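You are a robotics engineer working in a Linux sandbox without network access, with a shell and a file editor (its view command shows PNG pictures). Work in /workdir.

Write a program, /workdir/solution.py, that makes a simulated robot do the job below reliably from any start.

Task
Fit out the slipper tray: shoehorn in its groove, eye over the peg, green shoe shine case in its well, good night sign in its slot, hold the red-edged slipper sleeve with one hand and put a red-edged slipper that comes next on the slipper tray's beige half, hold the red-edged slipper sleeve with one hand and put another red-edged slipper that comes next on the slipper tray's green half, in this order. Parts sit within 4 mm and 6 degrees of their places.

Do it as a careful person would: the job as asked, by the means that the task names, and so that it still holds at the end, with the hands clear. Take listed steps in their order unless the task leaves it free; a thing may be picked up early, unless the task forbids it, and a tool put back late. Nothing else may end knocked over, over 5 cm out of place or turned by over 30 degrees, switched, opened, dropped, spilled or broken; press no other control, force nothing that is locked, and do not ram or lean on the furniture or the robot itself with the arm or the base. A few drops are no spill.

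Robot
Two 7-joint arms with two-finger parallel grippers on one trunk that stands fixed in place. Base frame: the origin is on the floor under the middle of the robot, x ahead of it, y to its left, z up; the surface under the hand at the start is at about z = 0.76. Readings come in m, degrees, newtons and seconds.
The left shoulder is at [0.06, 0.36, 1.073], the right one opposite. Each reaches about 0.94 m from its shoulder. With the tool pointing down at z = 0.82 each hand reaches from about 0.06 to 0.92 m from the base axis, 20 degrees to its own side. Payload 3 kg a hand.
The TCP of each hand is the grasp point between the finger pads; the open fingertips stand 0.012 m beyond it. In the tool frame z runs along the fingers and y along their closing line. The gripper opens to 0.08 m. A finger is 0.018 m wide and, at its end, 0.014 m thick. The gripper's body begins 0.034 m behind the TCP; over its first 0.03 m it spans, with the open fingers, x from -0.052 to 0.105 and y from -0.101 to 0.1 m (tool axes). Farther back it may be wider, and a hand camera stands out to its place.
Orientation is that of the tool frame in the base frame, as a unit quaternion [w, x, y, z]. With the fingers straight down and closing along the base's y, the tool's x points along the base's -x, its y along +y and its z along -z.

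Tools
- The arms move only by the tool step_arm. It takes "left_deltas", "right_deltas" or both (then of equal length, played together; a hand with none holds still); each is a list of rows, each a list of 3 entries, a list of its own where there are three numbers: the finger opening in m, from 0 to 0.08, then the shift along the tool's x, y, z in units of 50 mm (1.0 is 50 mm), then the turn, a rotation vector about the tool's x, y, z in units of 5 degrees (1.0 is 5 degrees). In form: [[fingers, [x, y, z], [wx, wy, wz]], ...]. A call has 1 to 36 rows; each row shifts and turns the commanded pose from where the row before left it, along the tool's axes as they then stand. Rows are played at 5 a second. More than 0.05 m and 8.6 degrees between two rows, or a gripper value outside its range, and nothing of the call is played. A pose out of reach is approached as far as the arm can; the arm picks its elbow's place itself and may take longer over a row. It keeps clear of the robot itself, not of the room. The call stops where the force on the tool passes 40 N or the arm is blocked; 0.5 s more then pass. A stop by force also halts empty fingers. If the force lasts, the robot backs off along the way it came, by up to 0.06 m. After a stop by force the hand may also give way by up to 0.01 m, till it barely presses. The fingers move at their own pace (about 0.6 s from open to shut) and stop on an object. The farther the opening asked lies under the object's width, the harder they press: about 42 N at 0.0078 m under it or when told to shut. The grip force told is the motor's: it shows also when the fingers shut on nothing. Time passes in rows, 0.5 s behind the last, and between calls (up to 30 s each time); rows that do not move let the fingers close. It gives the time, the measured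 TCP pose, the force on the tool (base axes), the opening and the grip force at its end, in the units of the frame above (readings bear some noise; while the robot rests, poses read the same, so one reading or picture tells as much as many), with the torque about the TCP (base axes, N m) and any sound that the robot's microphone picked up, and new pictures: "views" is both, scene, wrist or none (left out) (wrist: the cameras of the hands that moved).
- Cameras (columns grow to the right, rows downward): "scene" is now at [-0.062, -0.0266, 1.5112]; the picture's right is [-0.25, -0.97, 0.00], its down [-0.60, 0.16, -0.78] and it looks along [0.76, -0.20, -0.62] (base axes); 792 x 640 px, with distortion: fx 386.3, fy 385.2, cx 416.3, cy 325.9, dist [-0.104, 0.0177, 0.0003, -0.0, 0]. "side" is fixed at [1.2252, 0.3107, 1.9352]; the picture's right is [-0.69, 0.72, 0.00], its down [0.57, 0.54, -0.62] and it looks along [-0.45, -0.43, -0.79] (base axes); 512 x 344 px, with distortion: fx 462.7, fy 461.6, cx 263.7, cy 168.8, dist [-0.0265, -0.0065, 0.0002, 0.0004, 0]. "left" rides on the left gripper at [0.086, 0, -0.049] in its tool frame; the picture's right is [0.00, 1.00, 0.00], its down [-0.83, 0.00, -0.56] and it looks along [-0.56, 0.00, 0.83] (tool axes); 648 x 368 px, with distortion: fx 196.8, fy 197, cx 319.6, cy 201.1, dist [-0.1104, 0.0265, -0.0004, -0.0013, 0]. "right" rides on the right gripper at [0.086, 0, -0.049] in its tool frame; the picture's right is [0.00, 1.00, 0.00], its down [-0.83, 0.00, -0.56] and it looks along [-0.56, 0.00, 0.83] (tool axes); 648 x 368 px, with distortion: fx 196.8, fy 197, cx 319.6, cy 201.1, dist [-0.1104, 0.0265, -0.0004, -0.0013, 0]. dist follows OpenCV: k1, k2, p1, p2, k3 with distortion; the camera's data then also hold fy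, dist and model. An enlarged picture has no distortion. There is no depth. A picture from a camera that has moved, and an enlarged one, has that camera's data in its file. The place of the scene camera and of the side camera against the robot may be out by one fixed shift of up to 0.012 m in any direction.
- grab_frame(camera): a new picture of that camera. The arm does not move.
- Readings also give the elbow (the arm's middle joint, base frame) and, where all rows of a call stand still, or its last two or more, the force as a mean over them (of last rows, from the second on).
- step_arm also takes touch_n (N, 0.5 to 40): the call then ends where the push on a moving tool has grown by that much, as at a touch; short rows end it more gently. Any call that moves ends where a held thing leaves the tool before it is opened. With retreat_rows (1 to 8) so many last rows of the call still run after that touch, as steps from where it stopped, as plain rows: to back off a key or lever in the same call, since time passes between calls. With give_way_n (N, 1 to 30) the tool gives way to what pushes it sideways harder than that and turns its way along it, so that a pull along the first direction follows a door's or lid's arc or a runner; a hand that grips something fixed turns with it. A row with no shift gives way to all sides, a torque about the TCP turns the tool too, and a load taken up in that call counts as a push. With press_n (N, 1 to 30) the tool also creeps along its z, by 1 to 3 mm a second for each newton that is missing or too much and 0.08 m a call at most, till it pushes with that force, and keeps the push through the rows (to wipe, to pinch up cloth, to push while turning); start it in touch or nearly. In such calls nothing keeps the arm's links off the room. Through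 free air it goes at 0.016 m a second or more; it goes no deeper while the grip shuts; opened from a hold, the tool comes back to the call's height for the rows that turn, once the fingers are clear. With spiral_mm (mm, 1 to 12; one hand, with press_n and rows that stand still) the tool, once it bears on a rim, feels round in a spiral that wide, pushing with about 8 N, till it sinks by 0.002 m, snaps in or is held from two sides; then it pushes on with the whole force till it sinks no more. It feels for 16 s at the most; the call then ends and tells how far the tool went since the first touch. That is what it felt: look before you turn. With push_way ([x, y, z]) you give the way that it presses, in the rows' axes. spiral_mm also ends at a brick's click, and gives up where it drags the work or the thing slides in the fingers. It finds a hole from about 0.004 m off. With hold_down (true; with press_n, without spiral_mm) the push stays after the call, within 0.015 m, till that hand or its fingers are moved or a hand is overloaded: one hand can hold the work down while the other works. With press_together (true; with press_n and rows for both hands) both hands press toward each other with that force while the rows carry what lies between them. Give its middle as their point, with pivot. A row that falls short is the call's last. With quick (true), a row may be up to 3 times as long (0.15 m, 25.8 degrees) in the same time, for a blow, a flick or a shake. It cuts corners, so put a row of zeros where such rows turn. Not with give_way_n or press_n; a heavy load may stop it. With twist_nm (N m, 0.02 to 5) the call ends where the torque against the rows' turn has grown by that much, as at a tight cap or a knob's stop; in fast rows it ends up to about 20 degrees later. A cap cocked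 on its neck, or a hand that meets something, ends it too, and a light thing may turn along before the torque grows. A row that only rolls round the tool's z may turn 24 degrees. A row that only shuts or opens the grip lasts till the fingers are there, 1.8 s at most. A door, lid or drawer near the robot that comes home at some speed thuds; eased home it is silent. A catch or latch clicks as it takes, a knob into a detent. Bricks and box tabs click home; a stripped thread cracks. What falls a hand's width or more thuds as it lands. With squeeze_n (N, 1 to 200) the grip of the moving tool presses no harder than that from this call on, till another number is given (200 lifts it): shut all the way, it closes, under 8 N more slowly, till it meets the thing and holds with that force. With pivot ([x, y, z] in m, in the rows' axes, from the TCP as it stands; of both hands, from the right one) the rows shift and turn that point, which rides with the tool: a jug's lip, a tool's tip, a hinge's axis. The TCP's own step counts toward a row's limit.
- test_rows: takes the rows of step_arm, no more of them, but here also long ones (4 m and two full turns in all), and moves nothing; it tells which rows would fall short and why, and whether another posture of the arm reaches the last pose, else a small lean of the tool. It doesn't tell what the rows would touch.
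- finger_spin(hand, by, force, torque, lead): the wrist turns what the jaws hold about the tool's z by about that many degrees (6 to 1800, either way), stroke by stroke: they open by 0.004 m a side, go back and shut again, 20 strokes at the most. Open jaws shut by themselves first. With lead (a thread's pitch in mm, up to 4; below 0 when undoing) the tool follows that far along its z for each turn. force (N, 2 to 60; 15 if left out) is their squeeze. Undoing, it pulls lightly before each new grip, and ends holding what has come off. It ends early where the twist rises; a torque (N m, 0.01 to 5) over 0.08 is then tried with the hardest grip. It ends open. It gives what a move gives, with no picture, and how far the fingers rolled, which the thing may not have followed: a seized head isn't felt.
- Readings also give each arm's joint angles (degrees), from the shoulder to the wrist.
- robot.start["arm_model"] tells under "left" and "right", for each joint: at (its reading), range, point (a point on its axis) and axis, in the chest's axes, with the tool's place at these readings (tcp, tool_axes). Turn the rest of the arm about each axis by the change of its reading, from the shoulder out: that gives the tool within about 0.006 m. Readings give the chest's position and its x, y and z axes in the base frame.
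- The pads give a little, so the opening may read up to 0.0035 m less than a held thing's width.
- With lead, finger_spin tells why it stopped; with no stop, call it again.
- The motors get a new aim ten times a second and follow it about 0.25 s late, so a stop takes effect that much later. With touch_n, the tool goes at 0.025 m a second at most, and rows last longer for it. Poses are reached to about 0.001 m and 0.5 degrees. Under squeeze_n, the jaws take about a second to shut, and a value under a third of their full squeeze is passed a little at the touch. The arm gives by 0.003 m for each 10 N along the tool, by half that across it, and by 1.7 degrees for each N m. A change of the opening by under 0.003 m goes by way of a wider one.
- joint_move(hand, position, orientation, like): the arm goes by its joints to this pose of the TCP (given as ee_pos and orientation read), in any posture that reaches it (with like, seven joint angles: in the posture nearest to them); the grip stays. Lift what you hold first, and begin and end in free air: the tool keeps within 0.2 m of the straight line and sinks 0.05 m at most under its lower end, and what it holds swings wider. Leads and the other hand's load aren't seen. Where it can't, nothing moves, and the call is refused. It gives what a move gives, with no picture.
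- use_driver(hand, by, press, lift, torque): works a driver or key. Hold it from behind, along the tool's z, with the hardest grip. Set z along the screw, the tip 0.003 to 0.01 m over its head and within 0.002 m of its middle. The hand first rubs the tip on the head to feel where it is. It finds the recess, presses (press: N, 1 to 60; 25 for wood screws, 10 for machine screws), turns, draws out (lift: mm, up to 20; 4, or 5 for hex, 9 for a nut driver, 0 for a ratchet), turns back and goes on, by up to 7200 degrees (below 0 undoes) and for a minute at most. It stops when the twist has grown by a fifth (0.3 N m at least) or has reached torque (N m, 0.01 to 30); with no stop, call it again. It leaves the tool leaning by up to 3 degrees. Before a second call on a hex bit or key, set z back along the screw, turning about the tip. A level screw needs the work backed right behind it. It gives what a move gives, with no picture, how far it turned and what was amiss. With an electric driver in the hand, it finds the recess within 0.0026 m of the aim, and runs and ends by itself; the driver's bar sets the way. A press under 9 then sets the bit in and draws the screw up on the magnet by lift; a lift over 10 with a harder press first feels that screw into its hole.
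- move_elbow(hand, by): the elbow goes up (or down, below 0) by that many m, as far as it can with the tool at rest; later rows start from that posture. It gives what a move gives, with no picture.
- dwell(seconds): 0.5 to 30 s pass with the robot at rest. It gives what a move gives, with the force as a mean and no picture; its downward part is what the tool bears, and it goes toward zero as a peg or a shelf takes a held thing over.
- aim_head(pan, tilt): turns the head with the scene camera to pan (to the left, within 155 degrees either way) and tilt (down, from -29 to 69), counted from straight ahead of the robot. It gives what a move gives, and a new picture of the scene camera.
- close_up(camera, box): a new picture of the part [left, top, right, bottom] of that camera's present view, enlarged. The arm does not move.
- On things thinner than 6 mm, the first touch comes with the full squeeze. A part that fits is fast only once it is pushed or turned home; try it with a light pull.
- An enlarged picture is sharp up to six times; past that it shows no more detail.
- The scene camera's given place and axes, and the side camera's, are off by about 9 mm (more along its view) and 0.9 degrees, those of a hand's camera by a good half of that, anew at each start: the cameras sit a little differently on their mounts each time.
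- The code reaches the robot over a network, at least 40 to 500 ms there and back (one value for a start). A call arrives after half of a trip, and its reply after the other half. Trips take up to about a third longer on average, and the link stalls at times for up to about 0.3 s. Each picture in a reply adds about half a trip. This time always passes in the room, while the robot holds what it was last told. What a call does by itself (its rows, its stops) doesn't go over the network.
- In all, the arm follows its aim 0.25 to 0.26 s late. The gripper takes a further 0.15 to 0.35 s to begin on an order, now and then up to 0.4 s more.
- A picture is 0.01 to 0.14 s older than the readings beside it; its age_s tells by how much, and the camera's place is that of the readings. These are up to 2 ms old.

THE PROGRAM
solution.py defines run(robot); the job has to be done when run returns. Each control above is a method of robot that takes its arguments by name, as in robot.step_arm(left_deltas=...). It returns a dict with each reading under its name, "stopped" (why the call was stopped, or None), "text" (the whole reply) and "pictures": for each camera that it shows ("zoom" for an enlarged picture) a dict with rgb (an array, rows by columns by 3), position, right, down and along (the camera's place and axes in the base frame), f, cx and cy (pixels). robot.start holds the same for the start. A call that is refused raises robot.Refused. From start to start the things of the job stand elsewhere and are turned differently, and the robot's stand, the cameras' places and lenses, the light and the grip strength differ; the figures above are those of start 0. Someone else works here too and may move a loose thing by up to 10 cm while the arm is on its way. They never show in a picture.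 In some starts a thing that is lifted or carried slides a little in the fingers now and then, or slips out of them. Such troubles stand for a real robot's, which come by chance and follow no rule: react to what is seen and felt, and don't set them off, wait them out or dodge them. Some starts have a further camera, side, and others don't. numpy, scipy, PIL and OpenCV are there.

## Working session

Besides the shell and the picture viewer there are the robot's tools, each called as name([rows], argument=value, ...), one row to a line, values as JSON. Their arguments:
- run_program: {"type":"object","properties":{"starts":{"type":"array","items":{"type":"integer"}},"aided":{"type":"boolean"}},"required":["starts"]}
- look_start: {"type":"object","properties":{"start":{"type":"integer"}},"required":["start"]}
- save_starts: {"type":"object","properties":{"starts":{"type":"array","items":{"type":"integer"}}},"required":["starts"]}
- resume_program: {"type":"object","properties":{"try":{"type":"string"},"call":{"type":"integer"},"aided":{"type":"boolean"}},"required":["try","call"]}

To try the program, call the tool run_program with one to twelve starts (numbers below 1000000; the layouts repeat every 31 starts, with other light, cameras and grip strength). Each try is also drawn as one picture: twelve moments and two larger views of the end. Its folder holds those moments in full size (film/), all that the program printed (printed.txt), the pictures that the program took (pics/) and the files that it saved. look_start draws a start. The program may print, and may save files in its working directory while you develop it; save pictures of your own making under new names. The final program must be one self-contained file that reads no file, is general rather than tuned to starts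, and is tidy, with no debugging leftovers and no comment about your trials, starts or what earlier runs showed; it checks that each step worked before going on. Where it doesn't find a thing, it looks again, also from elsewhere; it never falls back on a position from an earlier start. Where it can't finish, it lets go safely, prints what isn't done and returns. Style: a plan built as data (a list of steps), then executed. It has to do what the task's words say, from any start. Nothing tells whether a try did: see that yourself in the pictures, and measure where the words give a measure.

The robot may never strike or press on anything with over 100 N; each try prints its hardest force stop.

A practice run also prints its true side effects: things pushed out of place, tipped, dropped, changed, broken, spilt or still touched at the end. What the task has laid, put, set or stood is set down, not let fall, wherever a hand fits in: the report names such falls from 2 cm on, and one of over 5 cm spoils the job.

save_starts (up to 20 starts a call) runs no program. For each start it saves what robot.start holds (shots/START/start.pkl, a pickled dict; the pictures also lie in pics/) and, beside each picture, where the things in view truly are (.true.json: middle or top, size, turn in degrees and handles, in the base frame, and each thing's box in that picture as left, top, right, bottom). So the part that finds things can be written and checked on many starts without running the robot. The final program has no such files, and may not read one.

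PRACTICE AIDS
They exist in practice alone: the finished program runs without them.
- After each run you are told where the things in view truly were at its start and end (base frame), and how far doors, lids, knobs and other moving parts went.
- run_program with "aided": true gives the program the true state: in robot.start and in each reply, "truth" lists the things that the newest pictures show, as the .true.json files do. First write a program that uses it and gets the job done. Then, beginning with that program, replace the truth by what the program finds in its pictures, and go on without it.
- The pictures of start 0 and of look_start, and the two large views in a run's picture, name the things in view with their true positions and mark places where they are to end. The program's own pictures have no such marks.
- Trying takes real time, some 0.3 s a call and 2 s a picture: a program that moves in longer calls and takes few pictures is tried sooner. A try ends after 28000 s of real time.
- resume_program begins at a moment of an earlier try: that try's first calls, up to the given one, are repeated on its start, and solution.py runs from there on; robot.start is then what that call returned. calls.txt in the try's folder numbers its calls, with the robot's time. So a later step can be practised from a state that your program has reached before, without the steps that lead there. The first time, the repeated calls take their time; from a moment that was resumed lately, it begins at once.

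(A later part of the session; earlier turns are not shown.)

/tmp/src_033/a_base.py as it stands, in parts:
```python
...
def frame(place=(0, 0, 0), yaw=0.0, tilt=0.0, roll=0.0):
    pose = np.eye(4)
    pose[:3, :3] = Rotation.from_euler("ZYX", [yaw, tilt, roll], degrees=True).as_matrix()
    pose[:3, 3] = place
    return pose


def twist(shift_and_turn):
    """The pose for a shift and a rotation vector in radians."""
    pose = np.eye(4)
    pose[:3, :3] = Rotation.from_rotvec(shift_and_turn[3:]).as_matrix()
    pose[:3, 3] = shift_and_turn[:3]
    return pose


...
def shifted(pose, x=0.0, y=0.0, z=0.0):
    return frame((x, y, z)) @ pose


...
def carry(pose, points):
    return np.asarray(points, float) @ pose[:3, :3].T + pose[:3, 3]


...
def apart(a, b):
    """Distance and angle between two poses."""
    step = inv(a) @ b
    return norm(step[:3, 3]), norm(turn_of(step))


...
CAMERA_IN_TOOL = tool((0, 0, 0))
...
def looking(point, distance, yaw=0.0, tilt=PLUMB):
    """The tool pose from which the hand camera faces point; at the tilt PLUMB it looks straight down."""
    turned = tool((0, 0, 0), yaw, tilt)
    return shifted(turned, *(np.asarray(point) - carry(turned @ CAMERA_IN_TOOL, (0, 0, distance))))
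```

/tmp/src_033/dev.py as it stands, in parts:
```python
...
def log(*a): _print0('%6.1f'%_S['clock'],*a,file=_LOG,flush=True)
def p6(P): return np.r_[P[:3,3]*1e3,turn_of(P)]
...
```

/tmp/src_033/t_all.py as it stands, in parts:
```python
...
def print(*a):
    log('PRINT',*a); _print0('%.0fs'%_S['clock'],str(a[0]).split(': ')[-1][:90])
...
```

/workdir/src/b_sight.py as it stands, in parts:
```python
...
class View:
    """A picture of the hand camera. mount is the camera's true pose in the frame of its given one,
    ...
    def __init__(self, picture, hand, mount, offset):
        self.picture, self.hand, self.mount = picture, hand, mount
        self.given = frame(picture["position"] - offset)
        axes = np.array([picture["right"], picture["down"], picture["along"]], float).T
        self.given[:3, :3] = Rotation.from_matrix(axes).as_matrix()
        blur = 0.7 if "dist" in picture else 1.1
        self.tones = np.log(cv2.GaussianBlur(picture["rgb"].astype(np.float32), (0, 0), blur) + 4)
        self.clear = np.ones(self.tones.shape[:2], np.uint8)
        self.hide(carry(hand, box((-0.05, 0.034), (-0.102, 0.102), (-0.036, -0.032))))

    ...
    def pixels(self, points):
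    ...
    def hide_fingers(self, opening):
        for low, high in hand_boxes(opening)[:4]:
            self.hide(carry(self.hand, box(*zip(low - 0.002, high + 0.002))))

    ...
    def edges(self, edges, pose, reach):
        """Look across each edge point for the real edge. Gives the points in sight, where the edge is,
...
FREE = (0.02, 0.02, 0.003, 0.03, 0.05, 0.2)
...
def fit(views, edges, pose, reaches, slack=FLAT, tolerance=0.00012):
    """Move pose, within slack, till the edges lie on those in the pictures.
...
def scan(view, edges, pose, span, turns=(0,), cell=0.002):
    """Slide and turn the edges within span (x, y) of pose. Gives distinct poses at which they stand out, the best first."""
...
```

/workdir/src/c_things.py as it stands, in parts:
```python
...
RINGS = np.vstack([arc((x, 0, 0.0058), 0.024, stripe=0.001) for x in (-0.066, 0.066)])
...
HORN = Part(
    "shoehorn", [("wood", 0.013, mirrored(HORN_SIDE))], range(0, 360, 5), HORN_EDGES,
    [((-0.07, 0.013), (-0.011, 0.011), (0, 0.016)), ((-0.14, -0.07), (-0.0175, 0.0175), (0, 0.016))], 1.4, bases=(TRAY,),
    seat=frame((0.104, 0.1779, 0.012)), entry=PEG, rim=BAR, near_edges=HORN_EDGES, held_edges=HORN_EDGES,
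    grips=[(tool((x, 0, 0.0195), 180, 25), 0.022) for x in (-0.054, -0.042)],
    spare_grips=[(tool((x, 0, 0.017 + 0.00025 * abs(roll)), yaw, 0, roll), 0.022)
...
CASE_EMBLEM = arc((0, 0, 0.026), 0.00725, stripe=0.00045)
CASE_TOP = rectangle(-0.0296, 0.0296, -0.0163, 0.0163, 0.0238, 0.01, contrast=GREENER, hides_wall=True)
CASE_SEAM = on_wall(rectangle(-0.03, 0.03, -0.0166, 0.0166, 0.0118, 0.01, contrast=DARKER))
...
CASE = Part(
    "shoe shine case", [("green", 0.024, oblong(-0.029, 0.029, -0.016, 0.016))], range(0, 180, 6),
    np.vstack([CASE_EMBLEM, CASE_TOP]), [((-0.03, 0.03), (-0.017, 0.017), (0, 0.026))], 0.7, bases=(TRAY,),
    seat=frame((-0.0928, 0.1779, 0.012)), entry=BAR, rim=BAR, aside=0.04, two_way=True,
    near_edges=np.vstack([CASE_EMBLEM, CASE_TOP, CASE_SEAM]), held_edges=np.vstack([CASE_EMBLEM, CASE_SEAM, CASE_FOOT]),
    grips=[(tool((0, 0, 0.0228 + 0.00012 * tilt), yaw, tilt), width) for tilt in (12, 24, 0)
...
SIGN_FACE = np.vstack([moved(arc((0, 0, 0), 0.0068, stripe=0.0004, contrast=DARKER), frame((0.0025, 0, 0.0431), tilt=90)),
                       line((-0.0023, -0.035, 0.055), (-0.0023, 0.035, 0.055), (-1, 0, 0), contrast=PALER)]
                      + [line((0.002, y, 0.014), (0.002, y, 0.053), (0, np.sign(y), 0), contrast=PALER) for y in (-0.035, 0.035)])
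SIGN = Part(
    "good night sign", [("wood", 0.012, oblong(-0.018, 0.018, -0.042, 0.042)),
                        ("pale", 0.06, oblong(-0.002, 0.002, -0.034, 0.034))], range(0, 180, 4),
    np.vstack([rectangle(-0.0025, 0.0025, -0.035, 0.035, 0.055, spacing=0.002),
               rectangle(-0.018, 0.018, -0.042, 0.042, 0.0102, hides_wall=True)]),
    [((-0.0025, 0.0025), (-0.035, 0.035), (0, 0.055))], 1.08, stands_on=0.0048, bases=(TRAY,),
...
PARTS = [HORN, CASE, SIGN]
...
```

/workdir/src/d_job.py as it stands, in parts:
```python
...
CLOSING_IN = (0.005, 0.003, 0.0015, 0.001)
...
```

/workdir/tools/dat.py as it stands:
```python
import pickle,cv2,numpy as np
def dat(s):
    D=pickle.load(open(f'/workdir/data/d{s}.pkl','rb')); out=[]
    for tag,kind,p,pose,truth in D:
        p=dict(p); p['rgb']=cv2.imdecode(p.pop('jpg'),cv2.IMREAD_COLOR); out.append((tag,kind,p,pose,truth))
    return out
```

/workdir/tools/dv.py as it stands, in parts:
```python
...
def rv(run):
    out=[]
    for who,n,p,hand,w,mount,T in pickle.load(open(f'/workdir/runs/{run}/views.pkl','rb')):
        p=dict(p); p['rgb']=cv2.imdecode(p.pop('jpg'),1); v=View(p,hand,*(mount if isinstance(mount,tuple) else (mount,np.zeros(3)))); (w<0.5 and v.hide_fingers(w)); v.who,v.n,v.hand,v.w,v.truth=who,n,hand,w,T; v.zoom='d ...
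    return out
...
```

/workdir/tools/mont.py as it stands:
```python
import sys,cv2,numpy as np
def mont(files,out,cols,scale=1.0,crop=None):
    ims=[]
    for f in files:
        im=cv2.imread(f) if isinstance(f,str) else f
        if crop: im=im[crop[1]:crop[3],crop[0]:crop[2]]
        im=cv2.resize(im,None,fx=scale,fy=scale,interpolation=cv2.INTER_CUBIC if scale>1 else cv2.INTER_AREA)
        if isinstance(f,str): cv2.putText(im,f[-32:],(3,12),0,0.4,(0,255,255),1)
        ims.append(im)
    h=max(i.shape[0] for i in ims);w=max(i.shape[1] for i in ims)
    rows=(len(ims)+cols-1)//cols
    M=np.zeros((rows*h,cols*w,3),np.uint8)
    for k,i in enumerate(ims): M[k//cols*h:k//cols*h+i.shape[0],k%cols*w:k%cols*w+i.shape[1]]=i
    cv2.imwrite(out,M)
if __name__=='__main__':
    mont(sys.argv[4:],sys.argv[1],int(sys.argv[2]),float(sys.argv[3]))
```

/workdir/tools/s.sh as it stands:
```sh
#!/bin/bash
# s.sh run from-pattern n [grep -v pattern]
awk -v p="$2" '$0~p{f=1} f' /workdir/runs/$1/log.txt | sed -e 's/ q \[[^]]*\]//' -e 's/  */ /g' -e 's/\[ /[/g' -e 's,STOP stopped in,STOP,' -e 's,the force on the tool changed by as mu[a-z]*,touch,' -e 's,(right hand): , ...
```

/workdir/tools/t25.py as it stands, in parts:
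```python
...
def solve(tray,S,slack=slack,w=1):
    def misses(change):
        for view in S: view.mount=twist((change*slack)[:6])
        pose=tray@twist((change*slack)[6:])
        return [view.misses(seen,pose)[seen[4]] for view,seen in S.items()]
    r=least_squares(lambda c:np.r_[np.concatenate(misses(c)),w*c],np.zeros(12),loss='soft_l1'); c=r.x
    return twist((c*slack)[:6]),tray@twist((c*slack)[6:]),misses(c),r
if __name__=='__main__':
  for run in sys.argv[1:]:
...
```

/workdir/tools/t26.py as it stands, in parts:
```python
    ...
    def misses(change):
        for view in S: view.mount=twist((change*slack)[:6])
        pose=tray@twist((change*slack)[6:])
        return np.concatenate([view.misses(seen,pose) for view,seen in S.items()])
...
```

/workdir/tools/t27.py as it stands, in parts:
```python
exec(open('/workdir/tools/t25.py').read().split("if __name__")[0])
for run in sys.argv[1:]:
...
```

```bash
cd /workdir; cat > tools/t28.py <<'E'
exec(open('/workdir/tools/t25.py').read().split("if __name__")[0])
v0=rv('034_start2')[0]; rng=np.random.default_rng(0)
tray=frame((0.825,-0.275,0.76))
def mk(hand,noise):
    C=hand@CAMERA_IN_TOOL@twist(noise); p={**v0.picture,'position':C[:3,3],'right':C[:3,0],'down':C[:3,1],'along':C[:3,2]}
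    v=View(p,hand,np.eye(4),np.zeros(3)); v.hide_fingers(0.08); return v
def trial(VS):
    hands=[looking((0.68,-0.2,0.76),0.38,0,22)]+[looking(carry(tray,(x,y,0)),d,yaw,tilt) for x,y,yaw,tilt,d in VS]
    base=[]
    for h in hands:
        v=mk(h,np.zeros(6)); pts,_,ac,sc,_=v.edges(RINGS,tray,0.001); base.append((pts,v.pixels(carry(tray,pts)),ac,sc,np.ones(len(pts),bool)))
    out=[]
    for k in range(25):
        S={mk(h,rng.normal(size=6)*([1e-4]*3+[np.radians(0.04)]*3)):b for h,b in zip(hands,base)}
        M,T,m,r=solve(tray,S); out.append(np.r_[p6(M),p6(T)[[2,5]]-(760,0)])
    print([len(b[0]) for b in base],np.std(out,0),'tcp',[h[:3,3].round(2).tolist() for h in hands[1:]])
trial([(-0.015,0,0,0,0.24),(-0.015,0,90,10,0.25),(-0.015,0,135,42,0.22),(-0.015,0,180,26,0.2)])
trial([(-0.015,-0.09,0,0,0.24),(-0.015,0,90,10,0.25),(-0.015,0,135,42,0.22),(-0.015,-0.09,180,26,0.2)])
trial([(-0.015,-0.09,0,0,0.24),(-0.015,0,90,10,0.25),(-0.015,0,135,42,0.22),(-0.015,0.09,180,26,0.2)])
trial([(-0.015,-0.09,0,0,0.24),(-0.015,0,90,10,0.25),(-0.015,0,135,42,0.22),(-0.015,0.1,180,26,0.2),(-0.015,-0.1,180,26,0.2)])
trial([(-0.015,0,0,0,0.24),(-0.015,0,90,10,0.25),(-0.015,0,135,42,0.22),(-0.015,0.1,180,26,0.2),(-0.015,-0.1,180,26,0.2)])
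E
python3 tools/t28.py
```

```text
[72, 72, 72, 72, 72] [0.49 0.44 0.39 0.1  0.12 0.18 0.42 0.16] tcp [[0.76, -0.28, 0.91], [0.81, -0.3, 0.92], [0.77, -0.23, 0.88], [0.78, -0.28, 0.88]]
[72, 69, 72, 72, 59] [0.29 0.31 0.41 0.07 0.07 0.1  0.48 0.1 ] tcp [[0.76, -0.36, 0.91], [0.81, -0.3, 0.92], [0.77, -0.23, 0.88], [0.78, -0.36, 0.88]]
[72, 69, 72, 72, 59] [0.38 0.44 0.52 0.08 0.09 0.12 0.6  0.11] tcp [[0.76, -0.36, 0.91], [0.81, -0.3, 0.92], [0.77, -0.23, 0.88], [0.78, -0.19, 0.88]]
[72, 69, 72, 72, 56, 55] [0.36 0.34 0.49 0.07 0.07 0.08 0.46 0.09] tcp [[0.76, -0.36, 0.91], [0.81, -0.3, 0.92], [0.77, -0.23, 0.88], [0.78, -0.18, 0.88], [0.78, -0.38, 0.88]]
[72, 72, 72, 72, 56, 55] [0.33 0.35 0.54 0.08 0.08 0.07 0.55 0.07] tcp [[0.76, -0.28, 0.91], [0.81, -0.3, 0.92], [0.77, -0.23, 0.88], [0.78, -0.18, 0.88], [0.78, -0.38, 0.88]]
```

```bash
cd /workdir; W=175 tools/s.sh 034_start9 "DROP" 60 'spot|lag|fit > .* 0\.[0-6]|fit fits .* 0\.[0-5]' | head -48
```

```text
67.2 DROP good night sign [684.6 -190.8 839.5 200.2 40.1 0. ] part [684.2 -191. 800.1 -0.1 -0.1 20.3]
67.2 TRUE {'name': 'good night sign', 'centre': [0.673, -0.219, 0.77], 'yaw': -30.0, 'tilt': 88, 'foot_top_z': [0.765, 0.776]}
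67.2 PRINT put the good night sign in its slot: dropped
69.0 #41 move<_drop_move<regroup r 1 [685. -190.5 849.5 200.3 40. 0.2] F [0.1, -0.8, -0.4] w79.9/0.3 g0/0 
72.9 #42 move<_drop_move<travel r 15 [682.9 -163.1 861.7 90. 25.2 0.1] F [-0.7, 1.2, 0.2] w79.9/0.3 g0/0 
76.5 #45 move<_drop_move<travel r 7 [664.5 -235.3 833.2 58.8 -18. 3.5] F [-0.6, -0.2, -0.3] w79.9/79.7 g0/0 
78.6 #48 move<_drop_move<pick r 1 [666.4 -233.9 793.7 58.9 -17.9 3.9] F [0.4, 0.1, -0.4] w79.9/79.7 g0/0 
79.9 #49 feel<pick<raise_sign r 3 [665.8 -233.3 783.5 58.9 -17.9 3.8] F [0.7, 0.4, 0.2] w79.9/79.7 g0/0 
81.7 #50 grip<pick<raise_sign r 2 [665.6 -233.3 783.5 58.9 -17.9 3.8] F [-0.3, -0.6, -0.5] w79.9/68.8 g0/32 
83.1 #51 move<_drop_move<nudge r 3 [665.3 -234.1 799.6 58.8 -17.9 3.8] F [-0.4, 0.4, -0.4] w79.9/68.8 g0/32 
87.1 #52 move<_drop_move<travel r 15 [721.6 -380.9 822.2 90. 70. 0.3] F [-0.4, -0.6, -0.8] w79.9/68.8 g0/32 
89.3 #53 feel<lay_down<raise_sign r 7 [721.2 -380.1 809.2 89.7 70.1 -0. ] F [-0.3, 0.1, 3.0] w79.9/68.8 g0/32 
90.8 #54 grip<let_go<lay_down r 2 [721.1 -380. 808.3 89.7 70.1 -0. ] F [0.6, 0.3, 0.3] w79.9/77.8 g0/0 
92.2 #55 move<_drop_move<nudge r 3 [720.9 -381.1 848.5 89.7 70.1 -0.1] F [0.2, 0.0, -0.9] w79.9/77.8 g0/0 
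94.5 #57 move<_drop_move<travel r 4 [721.6 -392. 853.8 89.5 39.9 -0.1] F [0.3, -0.3, 0.5] w79.9/77.8 g0/0 
99.3 #60 move<_drop_move<travel r 3 [678.6 -383.2 865.5 89.6 40. 0. ] F [-0.6, 0.5, -0.5] w79.9/77.8 g0/0 
105.8 #63 move<_drop_move<travel r 12 [660.2 -199.9 1053.3 -0.1 22.1 -0.1] F [0.6, 0.2, -0.6] w79.9/77.8 g0/0 
109.4 #65 move<_drop_move<travel r 6 [615.8 -421.7 1054.8 0.1 24.8 0.4] F [-0.9, 0.7, 0.2] w79.9/77.8 g0/0 
114.0 #67 move<_drop_move<travel r 11 [572.3 26.9 1049.4 24.8 15. -0.4] F [-0.1, -0.2, 0.0] w79.9/77.8 g0/0 
118.2 #69 move<_drop_move<travel r 9 [600. -153.6 1052.8 90.2 24.9 0.5] F [0.7, -0.8, -0.5] w79.9/77.8 g0/0 
124.0 #72 move<_drop_move<travel r 15 [616.7 -152.3 855.7 206.3 40.2 0.1] F [0.6, 0.3, -1.2] w79.9/77.8 g0/0 
124.0 fit fits #74 share 0.70 change [-0.9 1.1 0. -0. -2.8 -9.3] at [651.9 -161. 780. -0.6 2.1 -1.3]
128.7 #75 move<_drop_move<travel r 3 [624.9 -192.3 866.2 206.2 40.1 -0. ] F [0.2, 0.6, 0.1] w79.9/77.8 g0/0 
137.8 #78 move<_drop_move<travel r 26 [660.8 -200. 1052.3 -0.2 22.1 -0. ] F [0.5, 0.8, -0.3] w79.9/77.8 g0/0 
141.6 #80 move<_drop_move<travel r 6 [615.2 -420.2 1053.5 0.4 24.8 0.3] F [0.7, 1.2, -0.5] w79.9/77.8 g0/0 
146.3 #82 move<_drop_move<travel r 11 [573.7 23.9 1049.6 24.9 15.3 -0. ] F [1.4, 0.2, 0.4] w79.9/77.8 g0/0 
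150.8 #85 move<_drop_move<travel r 9 [736. -106. 852.5 90.7 40. 0.3] F [0.3, 0.4, 0.8] w79.9/77.8 g0/0 
150.8 fit fits #87 share 0.78 change [-2.3 0.6 0. -0. 2.3 -0.2] at [706.4 -125.5 779.7 1.8 1.8 -90. ]
155.3 #89 move<_drop_move<travel r 1 [707.5 -125.6 869.6 89.5 37.8 -0.5] F [0.0, -0.5, 0.1] w79.9/77.8 g0/0 
155.3 fit fits #91 share 0.62 change [-4.5 -4.3 0. 0. 4.9 -2.1] at [678.1 -124.2 780.3 7.7 7.9 -91.9]
155.3 fit fits #91 share 0.71 change [-1.5 -0.1 0. 0. 1.1 -6.9] at [706.6 -168.8 779.8 -2.6 -3.4 -90.8]
160.3 #93 move<_drop_move<travel r 1 [706.9 -163.2 869.1 88.9 35.3 0.4] F [0.1, 0.5, -0.1] w79.9/77.8 g0/0 
165.7 #96 move<_drop_move<travel r 3 [666.6 -153.9 881.9 88.9 35.3 0.4] F [0.6, -0.4, 0.2] w79.9/77.8 g0/0 
172.5 #99 move<_drop_move<travel r 12 [661.7 -200.4 1054.5 -0.1 21.8 0.1] F [-0.3, -1.1, 0.3] w79.9/77.8 g0/0 
176.3 #101 move<_drop_move<travel r 6 [615.1 -419.7 1055.1 -0.1 24.7 0.2] F [1.0, -0.5, -0.2] w79.9/77.8 g0/0 
181.8 #103 move<_drop_move<travel r 11 [570.7 25.1 1048.9 24.8 15.1 0. ] F [-0.3, 0.1, 0.2] w79.9/77.8 g0/0 
181.8 PRINT put the good night sign in its slot: there is no way to grip the good night sign
185.4 #105 move<_drop_move<regroup r 1 [570.8 26. 1049.3 24.8 15.1 0. ] F [-0.4, -0.2, 0.4] w79.9/77.8 g0/0 
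188.2 #106 move<_drop_move<travel r 10 [672.1 -79.4 860.8 90. 25.3 0.2] F [-0.5, -0.5, -0.1] w79.9/77.8 g0/0 
191.8 #109 move<_drop_move<travel r 2 [671.8 -109.4 854.6 88. 39.8 0.1] F [-0.5, -0.3, 0.7] w79.9/77.8 g0/0 
197.0 #112 move<_drop_move<travel r 3 [631.7 -97.2 866.5 88. 39.9 -0.1] F [-0.7, -0.8, -0.2] w79.9/77.8 g0/0 
204.1 #115 move<_drop_move<travel r 11 [660.9 -201.1 1053.8 -0.2 21.9 -0. ] F [0.8, 0.4, -1.4] w79.9/77.8 g0/0 
207.9 #117 move<_drop_move<travel r 6 [617.1 -419.6 1053.6 0.2 25. 0.1] F [0.3, 0.6, 0.6] w79.9/77.8 g0/0 
212.7 #119 move<_drop_move<travel r 11 [568.5 24.6 1050. 24.9 15.2 -0.2] F [0.0, 0.6, 0.6] w79.9/77.8 g0/0 
217.4 #122 move<_drop_move<travel r 9 [730.4 -109.4 854.5 89.4 40. 0.1] F [0.7, 1.0, -1.0] w79.9/77.8 g0/0 
221.9 #126 move<_drop_move<travel r 1 [765.7 -127.3 870. 89.3 35.6 -0.2] F [0.8, 0.3, 0.3] w79.9/77.8 g0/0 
227.2 #130 move<_drop_move<travel r 1 [768.6 -133.7 871. 89.5 30.2 -0.1] F [-0.3, 0.2, 0.2] w79.9/77.8 g0/0 
227.2 fit fits #132 share 0.68 change [-15.4 -1.8 0. -0. 20.2 -0. ] at [766.1 -125.8 779.1 12. 11.9 -89.8]
```

```bash
cd /workdir; cat > tools/t29.py <<'E'
exec(open('/workdir/tools/dv.py').read()); exec(open('/workdir/src/d_job.py').read())
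import re,copy
from multiprocessing import Pool
NAME={HORN:'shoehorn',CASE:'shoe shine case',SIGN:'good night sign'}
def cases(run):
    V=rv(run); L=open(f'/workdir/runs/{run}/log.txt').read(); out=[]
    secs=re.split(r'== put the ',L)[1:4]
    for part,sec in zip(PARTS,secs):
        sec=sec.split('== ')[0]
        for who in ('locate','is_seated'):
          for n in sorted({v.n for v in V if v.who==who}):
            m=re.findall(r'fit (?:fits|<genexpr>) #%d share (\S+) change \[[^]]*\] at \[([^]]*)\]'%n,sec)
            m=[(float(a),np.array(b.split(),float)) for a,b in m]; m=[x for x in m if who=='locate' or x[1][2]>763]
            if m:
                sh,p=max(m,key=lambda x:x[0]); out.append((part,who,[v for v in V if v.n==n],twist(np.r_[p[:3]/1e3,np.radians(p[3:])]),sh))
    return out
def one(run):
    rng=np.random.default_rng(1); res=[]
    for part,who,vs,P,sh in cases(run):
        row=[]
        for k in KS:
            E=part.near_edges.copy(); E[:,12:15]*=k
            t=fit(vs,E,P,CLOSING_IN[1:],FREE)[1]; f=0
            if who=='locate':
              for d in ((0.0,0.085),(0.0,-0.085),(0.075,0.0)):
                Q=shifted(P,*d)
                for g in scan(vs[0],E,Q,(0.03,0.03),range(-24,25,12))[:2]:
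                    R,s=fit(vs,E,g,CLOSING_IN,part.slack)
                    if apart(R,P)[0]>0.02: f=max(f,s)
            row.append((t,f))
        res.append((part.name,who,run,sh,row))
    return res
KS=(1,0.4,0.2)
runs=sorted(os.path.basename(p) for p in glob.glob('/workdir/runs/032*'))
with Pool(2) as p: R=sum(p.map(one,runs),[])
for part in PARTS:
  for who in ('locate','is_seated'):
    A=np.array([r[4] for r in R if r[0]==part.name and r[1]==who and r[3]>0.6])
    for i,k in enumerate(KS): print(part.name,who,k,'true',np.sort(A[:,i,0])[:6],'false',np.sort(A[:,i,1])[::-1][:5] if who=='locate' else '',len(A))
E
time OMP_NUM_THREADS=1 python3 tools/t29.py
```

```text
shoehorn locate 1 true [0.15 0.16 0.16 0.17 0.18 0.18] false [0.83 0.77 0.75 0.74 0.65] 38
shoehorn locate 0.4 true [0.07 0.09 0.09 0.11 0.11 0.11] false [0.77 0.69 0.64 0.62 0.61] 38
shoehorn locate 0.2 true [0.02 0.04 0.05 0.05 0.06 0.06] false [0.76 0.75 0.63 0.59 0.58] 38Traceback (most recent call last):
  File "/workdir/tools/t29.py", line 39, in <module>
    for i,k in enumerate(KS): print(part.name,who,k,'true',np.sort(A[:,i,0])[:6],'false',np.sort(A[:,i,1])[::-1][:5] if who=='locate' else '',len(A))
                                                                   ~^^^^^^^
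IndexError: too many indices for array: array is 1-dimensional, but 3 were indexed

real	2m17.018s
user	4m6.398s
sys	0m0.786s
```

```bash
cd /workdir; grep -E 'fit |==' runs/032_start31/log.txt | sed 's/  */ /g' | cut -c1-120 | head -24; python3 - <<'E'
exec(open('/workdir/tools/dv.py').read())
print([(v.who,v.n) for v in rv('032_start31') if not v.zoom][:20])
E
```

```text
 0.0 == find the slipper tray
 19.8 == find the shoehorn, the case, the sign and the sleeve
 19.8 == put the shoehorn in its groove, eye over the peg
 29.6 fit fits #13 share 0.94 change [ 0. 0.1 0. -0. 0. -0. ] at [ 824.8 -324.1 759.5 -0. 0. 0. ]
 38.7 fit fits #19 share 0.64 change [ 0.1 0.6 0.1 -0. 0. -0.4] at [ 785.9 -323.5 759.6 -0. 0. -0.4]
 38.7 fit fits #19 share 0.63 change [ 0.1 0.6 0.1 -0. 0. -0.4] at [ 786. -323.5 759.6 -0. 0. -0.4]
 38.7 fit fits #19 share 0.96 change [ 0.3 0.7 0.1 -0. 0. -0.5] at [ 794.1 -323.4 759.6 -0. 0. -0.4]
 41.1 fit fits #21 share 0.94 change [ 0.4 0.1 -0.1 -0. 0. -0. ] at [ 794.5 -323.3 759.3 -0. 0. -0.4]
 49.3 fit fits #27 share 0.95 change [ 1. -0.4 -0.1 -0. 0. -0.7] at [ 787.5 -323.7 759.4 -0. 0. -1.2]
 58.5 fit fits #31 share 1.00 change [ 0.3 -0.4 -0. -0. 0. -0.1] at [ 484.8 -195.2 759.5 -0. 0. 85.2]
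 75.7 fit <genexpr> #39 share 0.88 change [-2.3 0.1 4.6 -0.2 0.9 0.2] at [ 840.9 -146.6 815.3 175.5 -2. 39.8]
 75.7 fit fits #39 share 0.99 change [ 0.5 0.1 0.2 0. 0. -0.1] at [ 788. -323.6 759.7 0. 0. -1.2]
 86.1 fit is_seated #45 share 1.00 change [-0.3 -0.2 0.1 -0.2 0.5 -0. ] at [ 895.4 -148.1 771.5 -0.2 0.5 -1.2]
 86.1 fit fits #45 share 0.99 change [-0.4 -0.1 0.1 0. 0. 0. ] at [ 787.6 -323.7 759.6 0. 0. -1.2]
 86.1 == put the shoe shine case in its well
 92.1 fit fits #49 share 0.94 change [ 0.3 0. -0. -0. 0. -0.7] at [ 606.8 -333.5 759.5 -0. 0. 59.3]
 103.5 fit <genexpr> #56 share 0.97 change [-0.1 -0.2 -0.5 0.1 0.1 -0. ] at [ 737.6 -144.8 822.2 -1.1 -168. -0.2]
 103.5 fit fits #56 share 0.99 change [ 0.2 0.3 0.2 -0. -0. 0.1] at [ 787.7 -323.4 759.6 -0. -0. -1.1]
 114.8 fit is_seated #63 share 0.81 change [ 0.4 0. 0. -0.4 0. -0.1] at [ 698.8 -143.7 771.5 -0.4 0. -1.2]
 114.8 fit fits #63 share 0.90 change [-0.2 0.1 -0.1 -0. -0. -0. ] at [ 787.5 -323.3 759.4 -0. -0. -1.1]
 114.8 == put the good night sign in its slot
 122.0 fit fits #67 share 0.85 change [ 0.3 0.3 0.2 -0. -0.3 -0.1] at [ 597.9 -147.1 764.5 -0.1 -0.3 -22.3]
 134.5 fit <genexpr> #74 share 0.99 change [ 0.2 0.1 -0. 0.1 -0.5 -0.1] at [ 920.3 -326.6 838.8 168.9 -1.8 60.5]
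 134.5 fit fits #74 share 0.98 change [ 0.1 -0.5 0.2 -0. -0. -0.1] at [ 787.7 -323.8 759.7 -0. -0. -1.2]
[('survey', 3), ('calibrate', 5), ('calibrate', 7), ('calibrate', 9), ('calibrate', 11), ('draw_tray', 13), ('draw_tray', 19), ('draw_tray', 21), ('draw_tray', 27), ('locate', 31), ('gauge', 39), ('is_seated', 45), ('locate', 49), ('gauge', 56), ('is_seated', 63), ('locate', 67), ('gauge', 74), ('is_seated', 81), ('find_sleeve', 83), ('hold_sleeve', 85)]
```

```bash
cd /workdir; sed -i 's/(?:fits|<genexpr>)/(?:fits|is_seated)/' tools/t29.py; python3 - <<'E'
exec(open('/workdir/tools/t29.py').read().split('KS=(1')[0])
for c in cases('032_start31'): print(c[0].name,c[1],len(c[2]),p6(c[3]),c[4], fit(c[2],c[0].near_edges,c[3],CLOSING_IN[1:],FREE)[1])
E
grep -c '== put the' runs/032*/log.txt
```

```text
shoehorn locate 2 [ 484.8 -195.2  759.5    0.     0.    85.2] 1.0 1.0
shoehorn is_seated 2 [ 895.4 -148.1  771.5   -0.2    0.5   -1.2] 1.0 1.0
shoe shine case locate 2 [ 606.8 -333.5  759.5    0.     0.    59.3] 0.94 0.9101123595505618
shoe shine case is_seated 2 [ 698.8 -143.7  771.5   -0.4    0.    -1.2] 0.81 0.8426966292134831
good night sign locate 2 [ 597.9 -147.1  764.5   -0.1   -0.3  -22.3] 0.85 0.8411764705882353
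good night sign is_seated 2 [ 930.7 -327.6  764.5   -0.1   -0.1   -1.2] 0.95 0.9529411764705882
runs/032_start31/log.txt:3
runs/032_start33/log.txt:3
runs/032_start34/log.txt:3
runs/032_start38/log.txt:3
runs/032_start42/log.txt:3
runs/032_start44/log.txt:3
runs/032_start47/log.txt:3
runs/032_start49/log.txt:3
runs/032_start51/log.txt:3
runs/032_start52/log.txt:3
runs/032_start56/log.txt:3
runs/032_start59/log.txt:3
```

```bash
cd /workdir; python3 - <<'E'
exec(open('/workdir/tools/t29.py').read().split('KS=(1')[0])
for run in sorted(os.path.basename(p) for p in glob.glob('/workdir/runs/032*')):
    print(run,[(c[0].name[:6],c[1][0],c[4]) for c in cases(run)])
E
```

```text
032_start31 [('shoeho', 'l', 1.0), ('shoeho', 'i', 1.0), ('shoe s', 'l', 0.94), ('shoe s', 'i', 0.81), ('good n', 'l', 0.85), ('good n', 'i', 0.95)]
032_start33 [('shoeho', 'l', 0.83), ('shoeho', 'l', 1.0), ('shoeho', 'i', 1.0), ('shoe s', 'l', 0.87), ('shoe s', 'i', 0.81), ('good n', 'l', 0.81), ('good n', 'i', 0.89)]
032_start34 [('shoeho', 'l', 0.75), ('shoeho', 'l', 1.0), ('shoeho', 'i', 1.0), ('shoe s', 'l', 0.86), ('shoe s', 'l', 0.87), ('shoe s', 'i', 0.82), ('good n', 'l', 0.79), ('good n', 'i', 0.84)]
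032_start38 [('shoeho', 'l', 0.73), ('shoeho', 'l', 0.84), ('shoeho', 'l', 0.74), ('shoeho', 'l', 1.0), ('shoeho', 'i', 1.0), ('shoe s', 'l', 0.82), ('shoe s', 'i', 0.81), ('good n', 'l', 0.91), ('good n', 'l', 0.74), ('good n', 'i', 0.86)]
032_start42 [('shoeho', 'l', 0.95), ('shoeho', 'l', 0.96), ('shoeho', 'i', 1.0), ('shoe s', 'l', 0.84), ('shoe s', 'i', 0.81), ('good n', 'l', 0.86), ('good n', 'l', 0.6), ('good n', 'l', 0.42), ('good n', 'l', 0.42), ('good n', 'l', 0.42), ('good n', 'l', 0.38), ('good n', 'l', 0.43), ('good n', 'l', 0.4), ('good n', 'l', 0.47), ('good n', 'l', 0.41), ('good n', 'l', 0.44), ('good n', 'l', 0.4), ('good n', 'l', 0.43), ('good n', 'l', 0.41), ('good n', 'l', 0.39), ('good n', 'l', 0.44), ('good n', 'l', 0.37), ('good n', 'l', 0.38), ('good n', 'l', 0.39), ('good n', 'l', 0.44), ('good n', 'l', 0.46)]
032_start44 [('shoeho', 'l', 0.79), ('shoeho', 'l', 0.79), ('shoeho', 'l', 1.0), ('shoeho', 'l', 1.0), ('shoeho', 'l', 1.0), ('shoeho', 'l', 0.99), ('shoeho', 'i', 1.0), ('shoe s', 'l', 0.88), ('shoe s', 'i', 0.87), ('good n', 'l', 0.95), ('good n', 'l', 0.76), ('good n', 'i', 0.92)]
032_start47 [('shoeho', 'l', 0.88), ('shoeho', 'l', 0.75), ('shoeho', 'l', 0.88), ('shoeho', 'l', 0.98), ('shoeho', 'i', 1.0), ('shoe s', 'l', 0.78), ('shoe s', 'i', 0.87), ('good n', 'l', 1.0), ('good n', 'l', 0.85), ('good n', 'i', 0.93)]
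032_start49 [('shoeho', 'l', 0.85), ('shoeho', 'l', 1.0), ('shoeho', 'l', 0.84), ('shoeho', 'l', 1.0), ('shoeho', 'i', 1.0), ('shoe s', 'l', 0.87), ('shoe s', 'i', 0.82), ('good n', 'l', 0.86), ('good n', 'i', 0.96)]
032_start51 [('shoeho', 'l', 0.86), ('shoeho', 'l', 1.0), ('shoeho', 'l', 0.98), ('shoeho', 'i', 1.0), ('shoe s', 'l', 0.88), ('shoe s', 'i', 0.86), ('good n', 'l', 0.71), ('good n', 'i', 0.86)]
032_start52 [('shoeho', 'l', 0.83), ('shoeho', 'l', 0.9), ('shoeho', 'l', 0.78), ('shoeho', 'l', 0.8), ('shoeho', 'l', 1.0), ('shoeho', 'i', 1.0), ('shoe s', 'l', 0.86), ('shoe s', 'i', 0.77), ('good n', 'l', 0.79), ('good n', 'i', 0.92)]
032_start56 [('shoeho', 'l', 0.79), ('shoeho', 'l', 1.0), ('shoeho', 'i', 1.0), ('shoe s', 'l', 0.94), ('shoe s', 'i', 0.87), ('good n', 'l', 0.93), ('good n', 'i', 0.91)]
032_start59 [('shoeho', 'l', 0.83), ('shoeho', 'l', 0.8), ('shoeho', 'l', 1.0), ('shoeho', 'i', 1.0), ('shoe s', 'l', 0.87), ('shoe s', 'i', 0.84), ('good n', 'l', 0.98), ('good n', 'l', 0.78), ('good n', 'i', 0.88)]
```

```bash
cd /workdir; sed -i "s/^        row=\[\]/        if sh<(0.94 if part is HORN else 0.65) or (part is HORN and fit(vs,part.near_edges,P,CLOSING_IN[2:])[1]<0.8): continue\n        row=[]/; s/^KS=(1,0.4,0.2)/KS=(1,0.3,0.15)/" tools/t29.py; time OMP_NUM_THREADS=1 python3 tools/t29.py
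```

```text
shoehorn locate 1 true [0.95 0.97 0.97 0.98 0.99 1.  ] false [0.56 0.55 0.53 0.51 0.51] 17
shoehorn locate 0.3 true [0.88 0.93 0.94 0.94 0.94 0.96] false [0.54 0.49 0.47 0.45 0.43] 17
shoehorn locate 0.15 true [0.85 0.87 0.87 0.88 0.88 0.9 ] false [0.51 0.49 0.47 0.44 0.42] 17
shoehorn is_seated 1 true [1. 1. 1. 1. 1. 1.] false  12
shoehorn is_seated 0.3 true [0.9  0.92 0.93 0.95 0.96 0.97] false  12
shoehorn is_seated 0.15 true [0.87 0.88 0.91 0.92 0.92 0.93] false  12
shoe shine case locate 1 true [0.76 0.77 0.82 0.83 0.86 0.86] false [0.78 0.77 0.67 0.43 0.4 ] 13
shoe shine case locate 0.3 true [0.71 0.74 0.74 0.77 0.83 0.84] false [0.72 0.64 0.47 0.32 0.27] 13
shoe shine case locate 0.15 true [0.66 0.69 0.7  0.74 0.78 0.83] false [0.68 0.61 0.4  0.3  0.22] 13
shoe shine case is_seated 1 true [0.78 0.78 0.81 0.81 0.81 0.82] false  12
shoe shine case is_seated 0.3 true [0.74 0.74 0.78 0.79 0.8  0.8 ] false  12
shoe shine case is_seated 0.15 true [0.6  0.63 0.72 0.72 0.72 0.74] false  12
good night sign locate 1 true [0.72 0.74 0.76 0.78 0.79 0.79] false [0.72 0.69 0.62 0.61 0.58] 16
good night sign locate 0.3 true [0.52 0.54 0.54 0.55 0.65 0.68] false [0.46 0.44 0.43 0.42 0.41] 16
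good night sign locate 0.15 true [0.44 0.45 0.49 0.52 0.52 0.56] false [0.81 0.62 0.43 0.38 0.34] 16
good night sign is_seated 1 true [0.83 0.85 0.85 0.88 0.89 0.89] false  11
good night sign is_seated 0.3 true [0.72 0.72 0.76 0.78 0.78 0.82] false  11
good night sign is_seated 0.15 true [0.62 0.62 0.64 0.68 0.73 0.74] false  11
real	1m9.193s
user	2m12.478s
sys	0m0.724s
```

```bash
cd /workdir; cat > tools/t30.py <<'E'
exec(open('/workdir/tools/t29.py').read().split('def one')[0])
G={CASE:[CASE_EMBLEM,CASE_TOP,CASE_SEAM],SIGN:[SIGN_FACE[:36],SIGN_FACE[36:59],SIGN_FACE[59:]]}
def gs(vs,part,P):
    o=[]
    for E in G[part]:
        for v in vs:
            m=abs(v.misses(v.edges(E,P,0.001),P)); o.append('%2d/%2d'%((m<2.5).sum(),len(m)))
        o.append('|')
    return ' '.join(o)
def one(run):
    res=[]
    for part,who,vs,P,sh in cases(run):
        if part is HORN or sh<0.65 or who!='locate': continue
        res.append((part.name,'T %s %.2f '%(run[4:],sh)+gs(vs,part,P)))
        for d in ((0.0,0.085),(0.0,-0.085),(0.075,0.0)):
            for g in scan(vs[0],part.near_edges,shifted(P,*d),(0.03,0.03),range(-24,25,12))[:2]:
                R,s=fit(vs,part.near_edges,g,CLOSING_IN,part.slack)
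                if apart(R,P)[0]>0.02 and s>0.6: res.append((part.name,'F %s %.2f '%(run[4:],s)+gs(vs,part,R)+str(p6(R)[:2])))
    return res
runs=sorted(os.path.basename(p) for p in glob.glob('/workdir/runs/032*'))
with Pool(2) as p: R=sum(p.map(one,runs),[])
for r in sorted(R): print(r[0][:4],r[1])
E
OMP_NUM_THREADS=1 python3 tools/t30.py
```

```text
good F start33 0.72  0/ 0  0/ 0 |  1/ 1  0/ 0 | 20/25  3/ 4 |[ 623.06 -170.01]
good F start44 0.62  0/ 0  0/ 0 |  1/ 6  0/ 0 | 22/26  4/13 |[635.11 -86.36]
good F start51 0.69  2/36  0/ 0 | 17/23  0/ 0 |  9/26  1/12 |[637.43  93.65]
good F start59 0.61  0/ 0  0/ 0 |  5/ 9  0/ 1 | 14/26  8/13 |[644.3  -81.55]
good T start31 0.85 23/36 36/36 | 22/23 21/23 | 17/26 24/26 |
good T start33 0.81  1/36 36/36 | 23/23 23/23 | 26/26 26/26 |
good T start34 0.79  1/36 36/36 | 23/23 23/23 | 26/26 26/26 |
good T start38 0.74 11/36 36/36 | 23/23 21/23 | 12/26 19/26 |
good T start38 0.91 26/36 36/36 | 23/23 23/23 | 21/26 26/26 |
good T start42 0.86 15/36 36/36 | 23/23 23/23 | 23/26 26/26 |
good T start44 0.76 22/36 36/36 | 23/23 21/23 | 13/26 13/26 |
good T start44 0.95 34/36 36/36 | 23/23 23/23 | 19/26 26/26 |
good T start47 0.85 31/36 36/36 | 23/23 23/23 | 14/26 17/26 |
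good T start47 1.00 36/36 36/36 | 23/23 23/23 | 26/26 26/26 |
good T start49 0.86 25/36 36/36 | 23/23 23/23 | 18/26 19/26 |
good T start51 0.71  3/36 35/36 | 23/23 23/23 | 16/26 18/26 |
good T start52 0.79  1/36 36/36 | 23/23 23/23 | 26/26 26/26 |
good T start56 0.93 23/36 36/36 | 23/23 23/23 | 26/26 26/26 |
good T start59 0.78 20/36 36/36 | 20/23 23/23 | 15/26 17/26 |
good T start59 0.98 33/36 36/36 | 23/23 23/23 | 24/26 26/26 |
shoe F start31 0.78  0/ 0  0/ 0 | 11/14  0/ 0 |  2/ 3  0/ 0 |[ 613.42 -219.01]
shoe F start47 0.64  0/ 0  0/ 0 | 10/11  0/ 0 | 14/25  0/ 0 |[658.18 -65.26]
shoe F start47 0.67  0/ 0  0/ 0 |  9/10  0/ 0 | 15/25  0/ 0 |[658.42 -65.49]
shoe F start56 0.77  0/ 0  0/ 0 |  2/ 7  0/ 0 |  9/ 9  6/ 6 |[ 665.02 -326.33]
shoe T start31 0.94 36/36 36/36 | 38/43 39/43 |  4/10 10/10 |
shoe T start33 0.87 36/36 36/36 | 33/43 32/43 |  3/10  8/10 |
shoe T start34 0.86 36/36 36/36 | 29/34 33/34 | 13/19  1/19 |
shoe T start34 0.87 36/36 36/36 | 34/35 34/35 | 16/19  2/19 |
shoe T start38 0.82 36/36 36/36 | 15/36 27/36 |  7/17 17/17 |
shoe T start42 0.84 36/36 36/36 | 40/43 28/43 |  1/10  9/10 |
shoe T start44 0.88 36/36 36/36 | 32/35 34/35 | 15/19  4/19 |
shoe T start47 0.78 36/36 36/36 | 20/35 31/35 | 15/19  3/19 |
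shoe T start49 0.87 36/36 36/36 | 35/44 31/44 |  8/10  9/10 |
shoe T start51 0.88 36/36 36/36 | 36/45 44/45 |  1/ 7  0/ 7 |
shoe T start52 0.86 36/36 36/36 | 36/44 33/44 |  1/ 9  8/ 9 |
shoe T start56 0.94 36/36 36/36 | 39/44 39/44 |  3/ 9  8/ 9 |
shoe T start59 0.87 36/36 36/36 | 35/35 30/35 | 11/18  2/18 |
```

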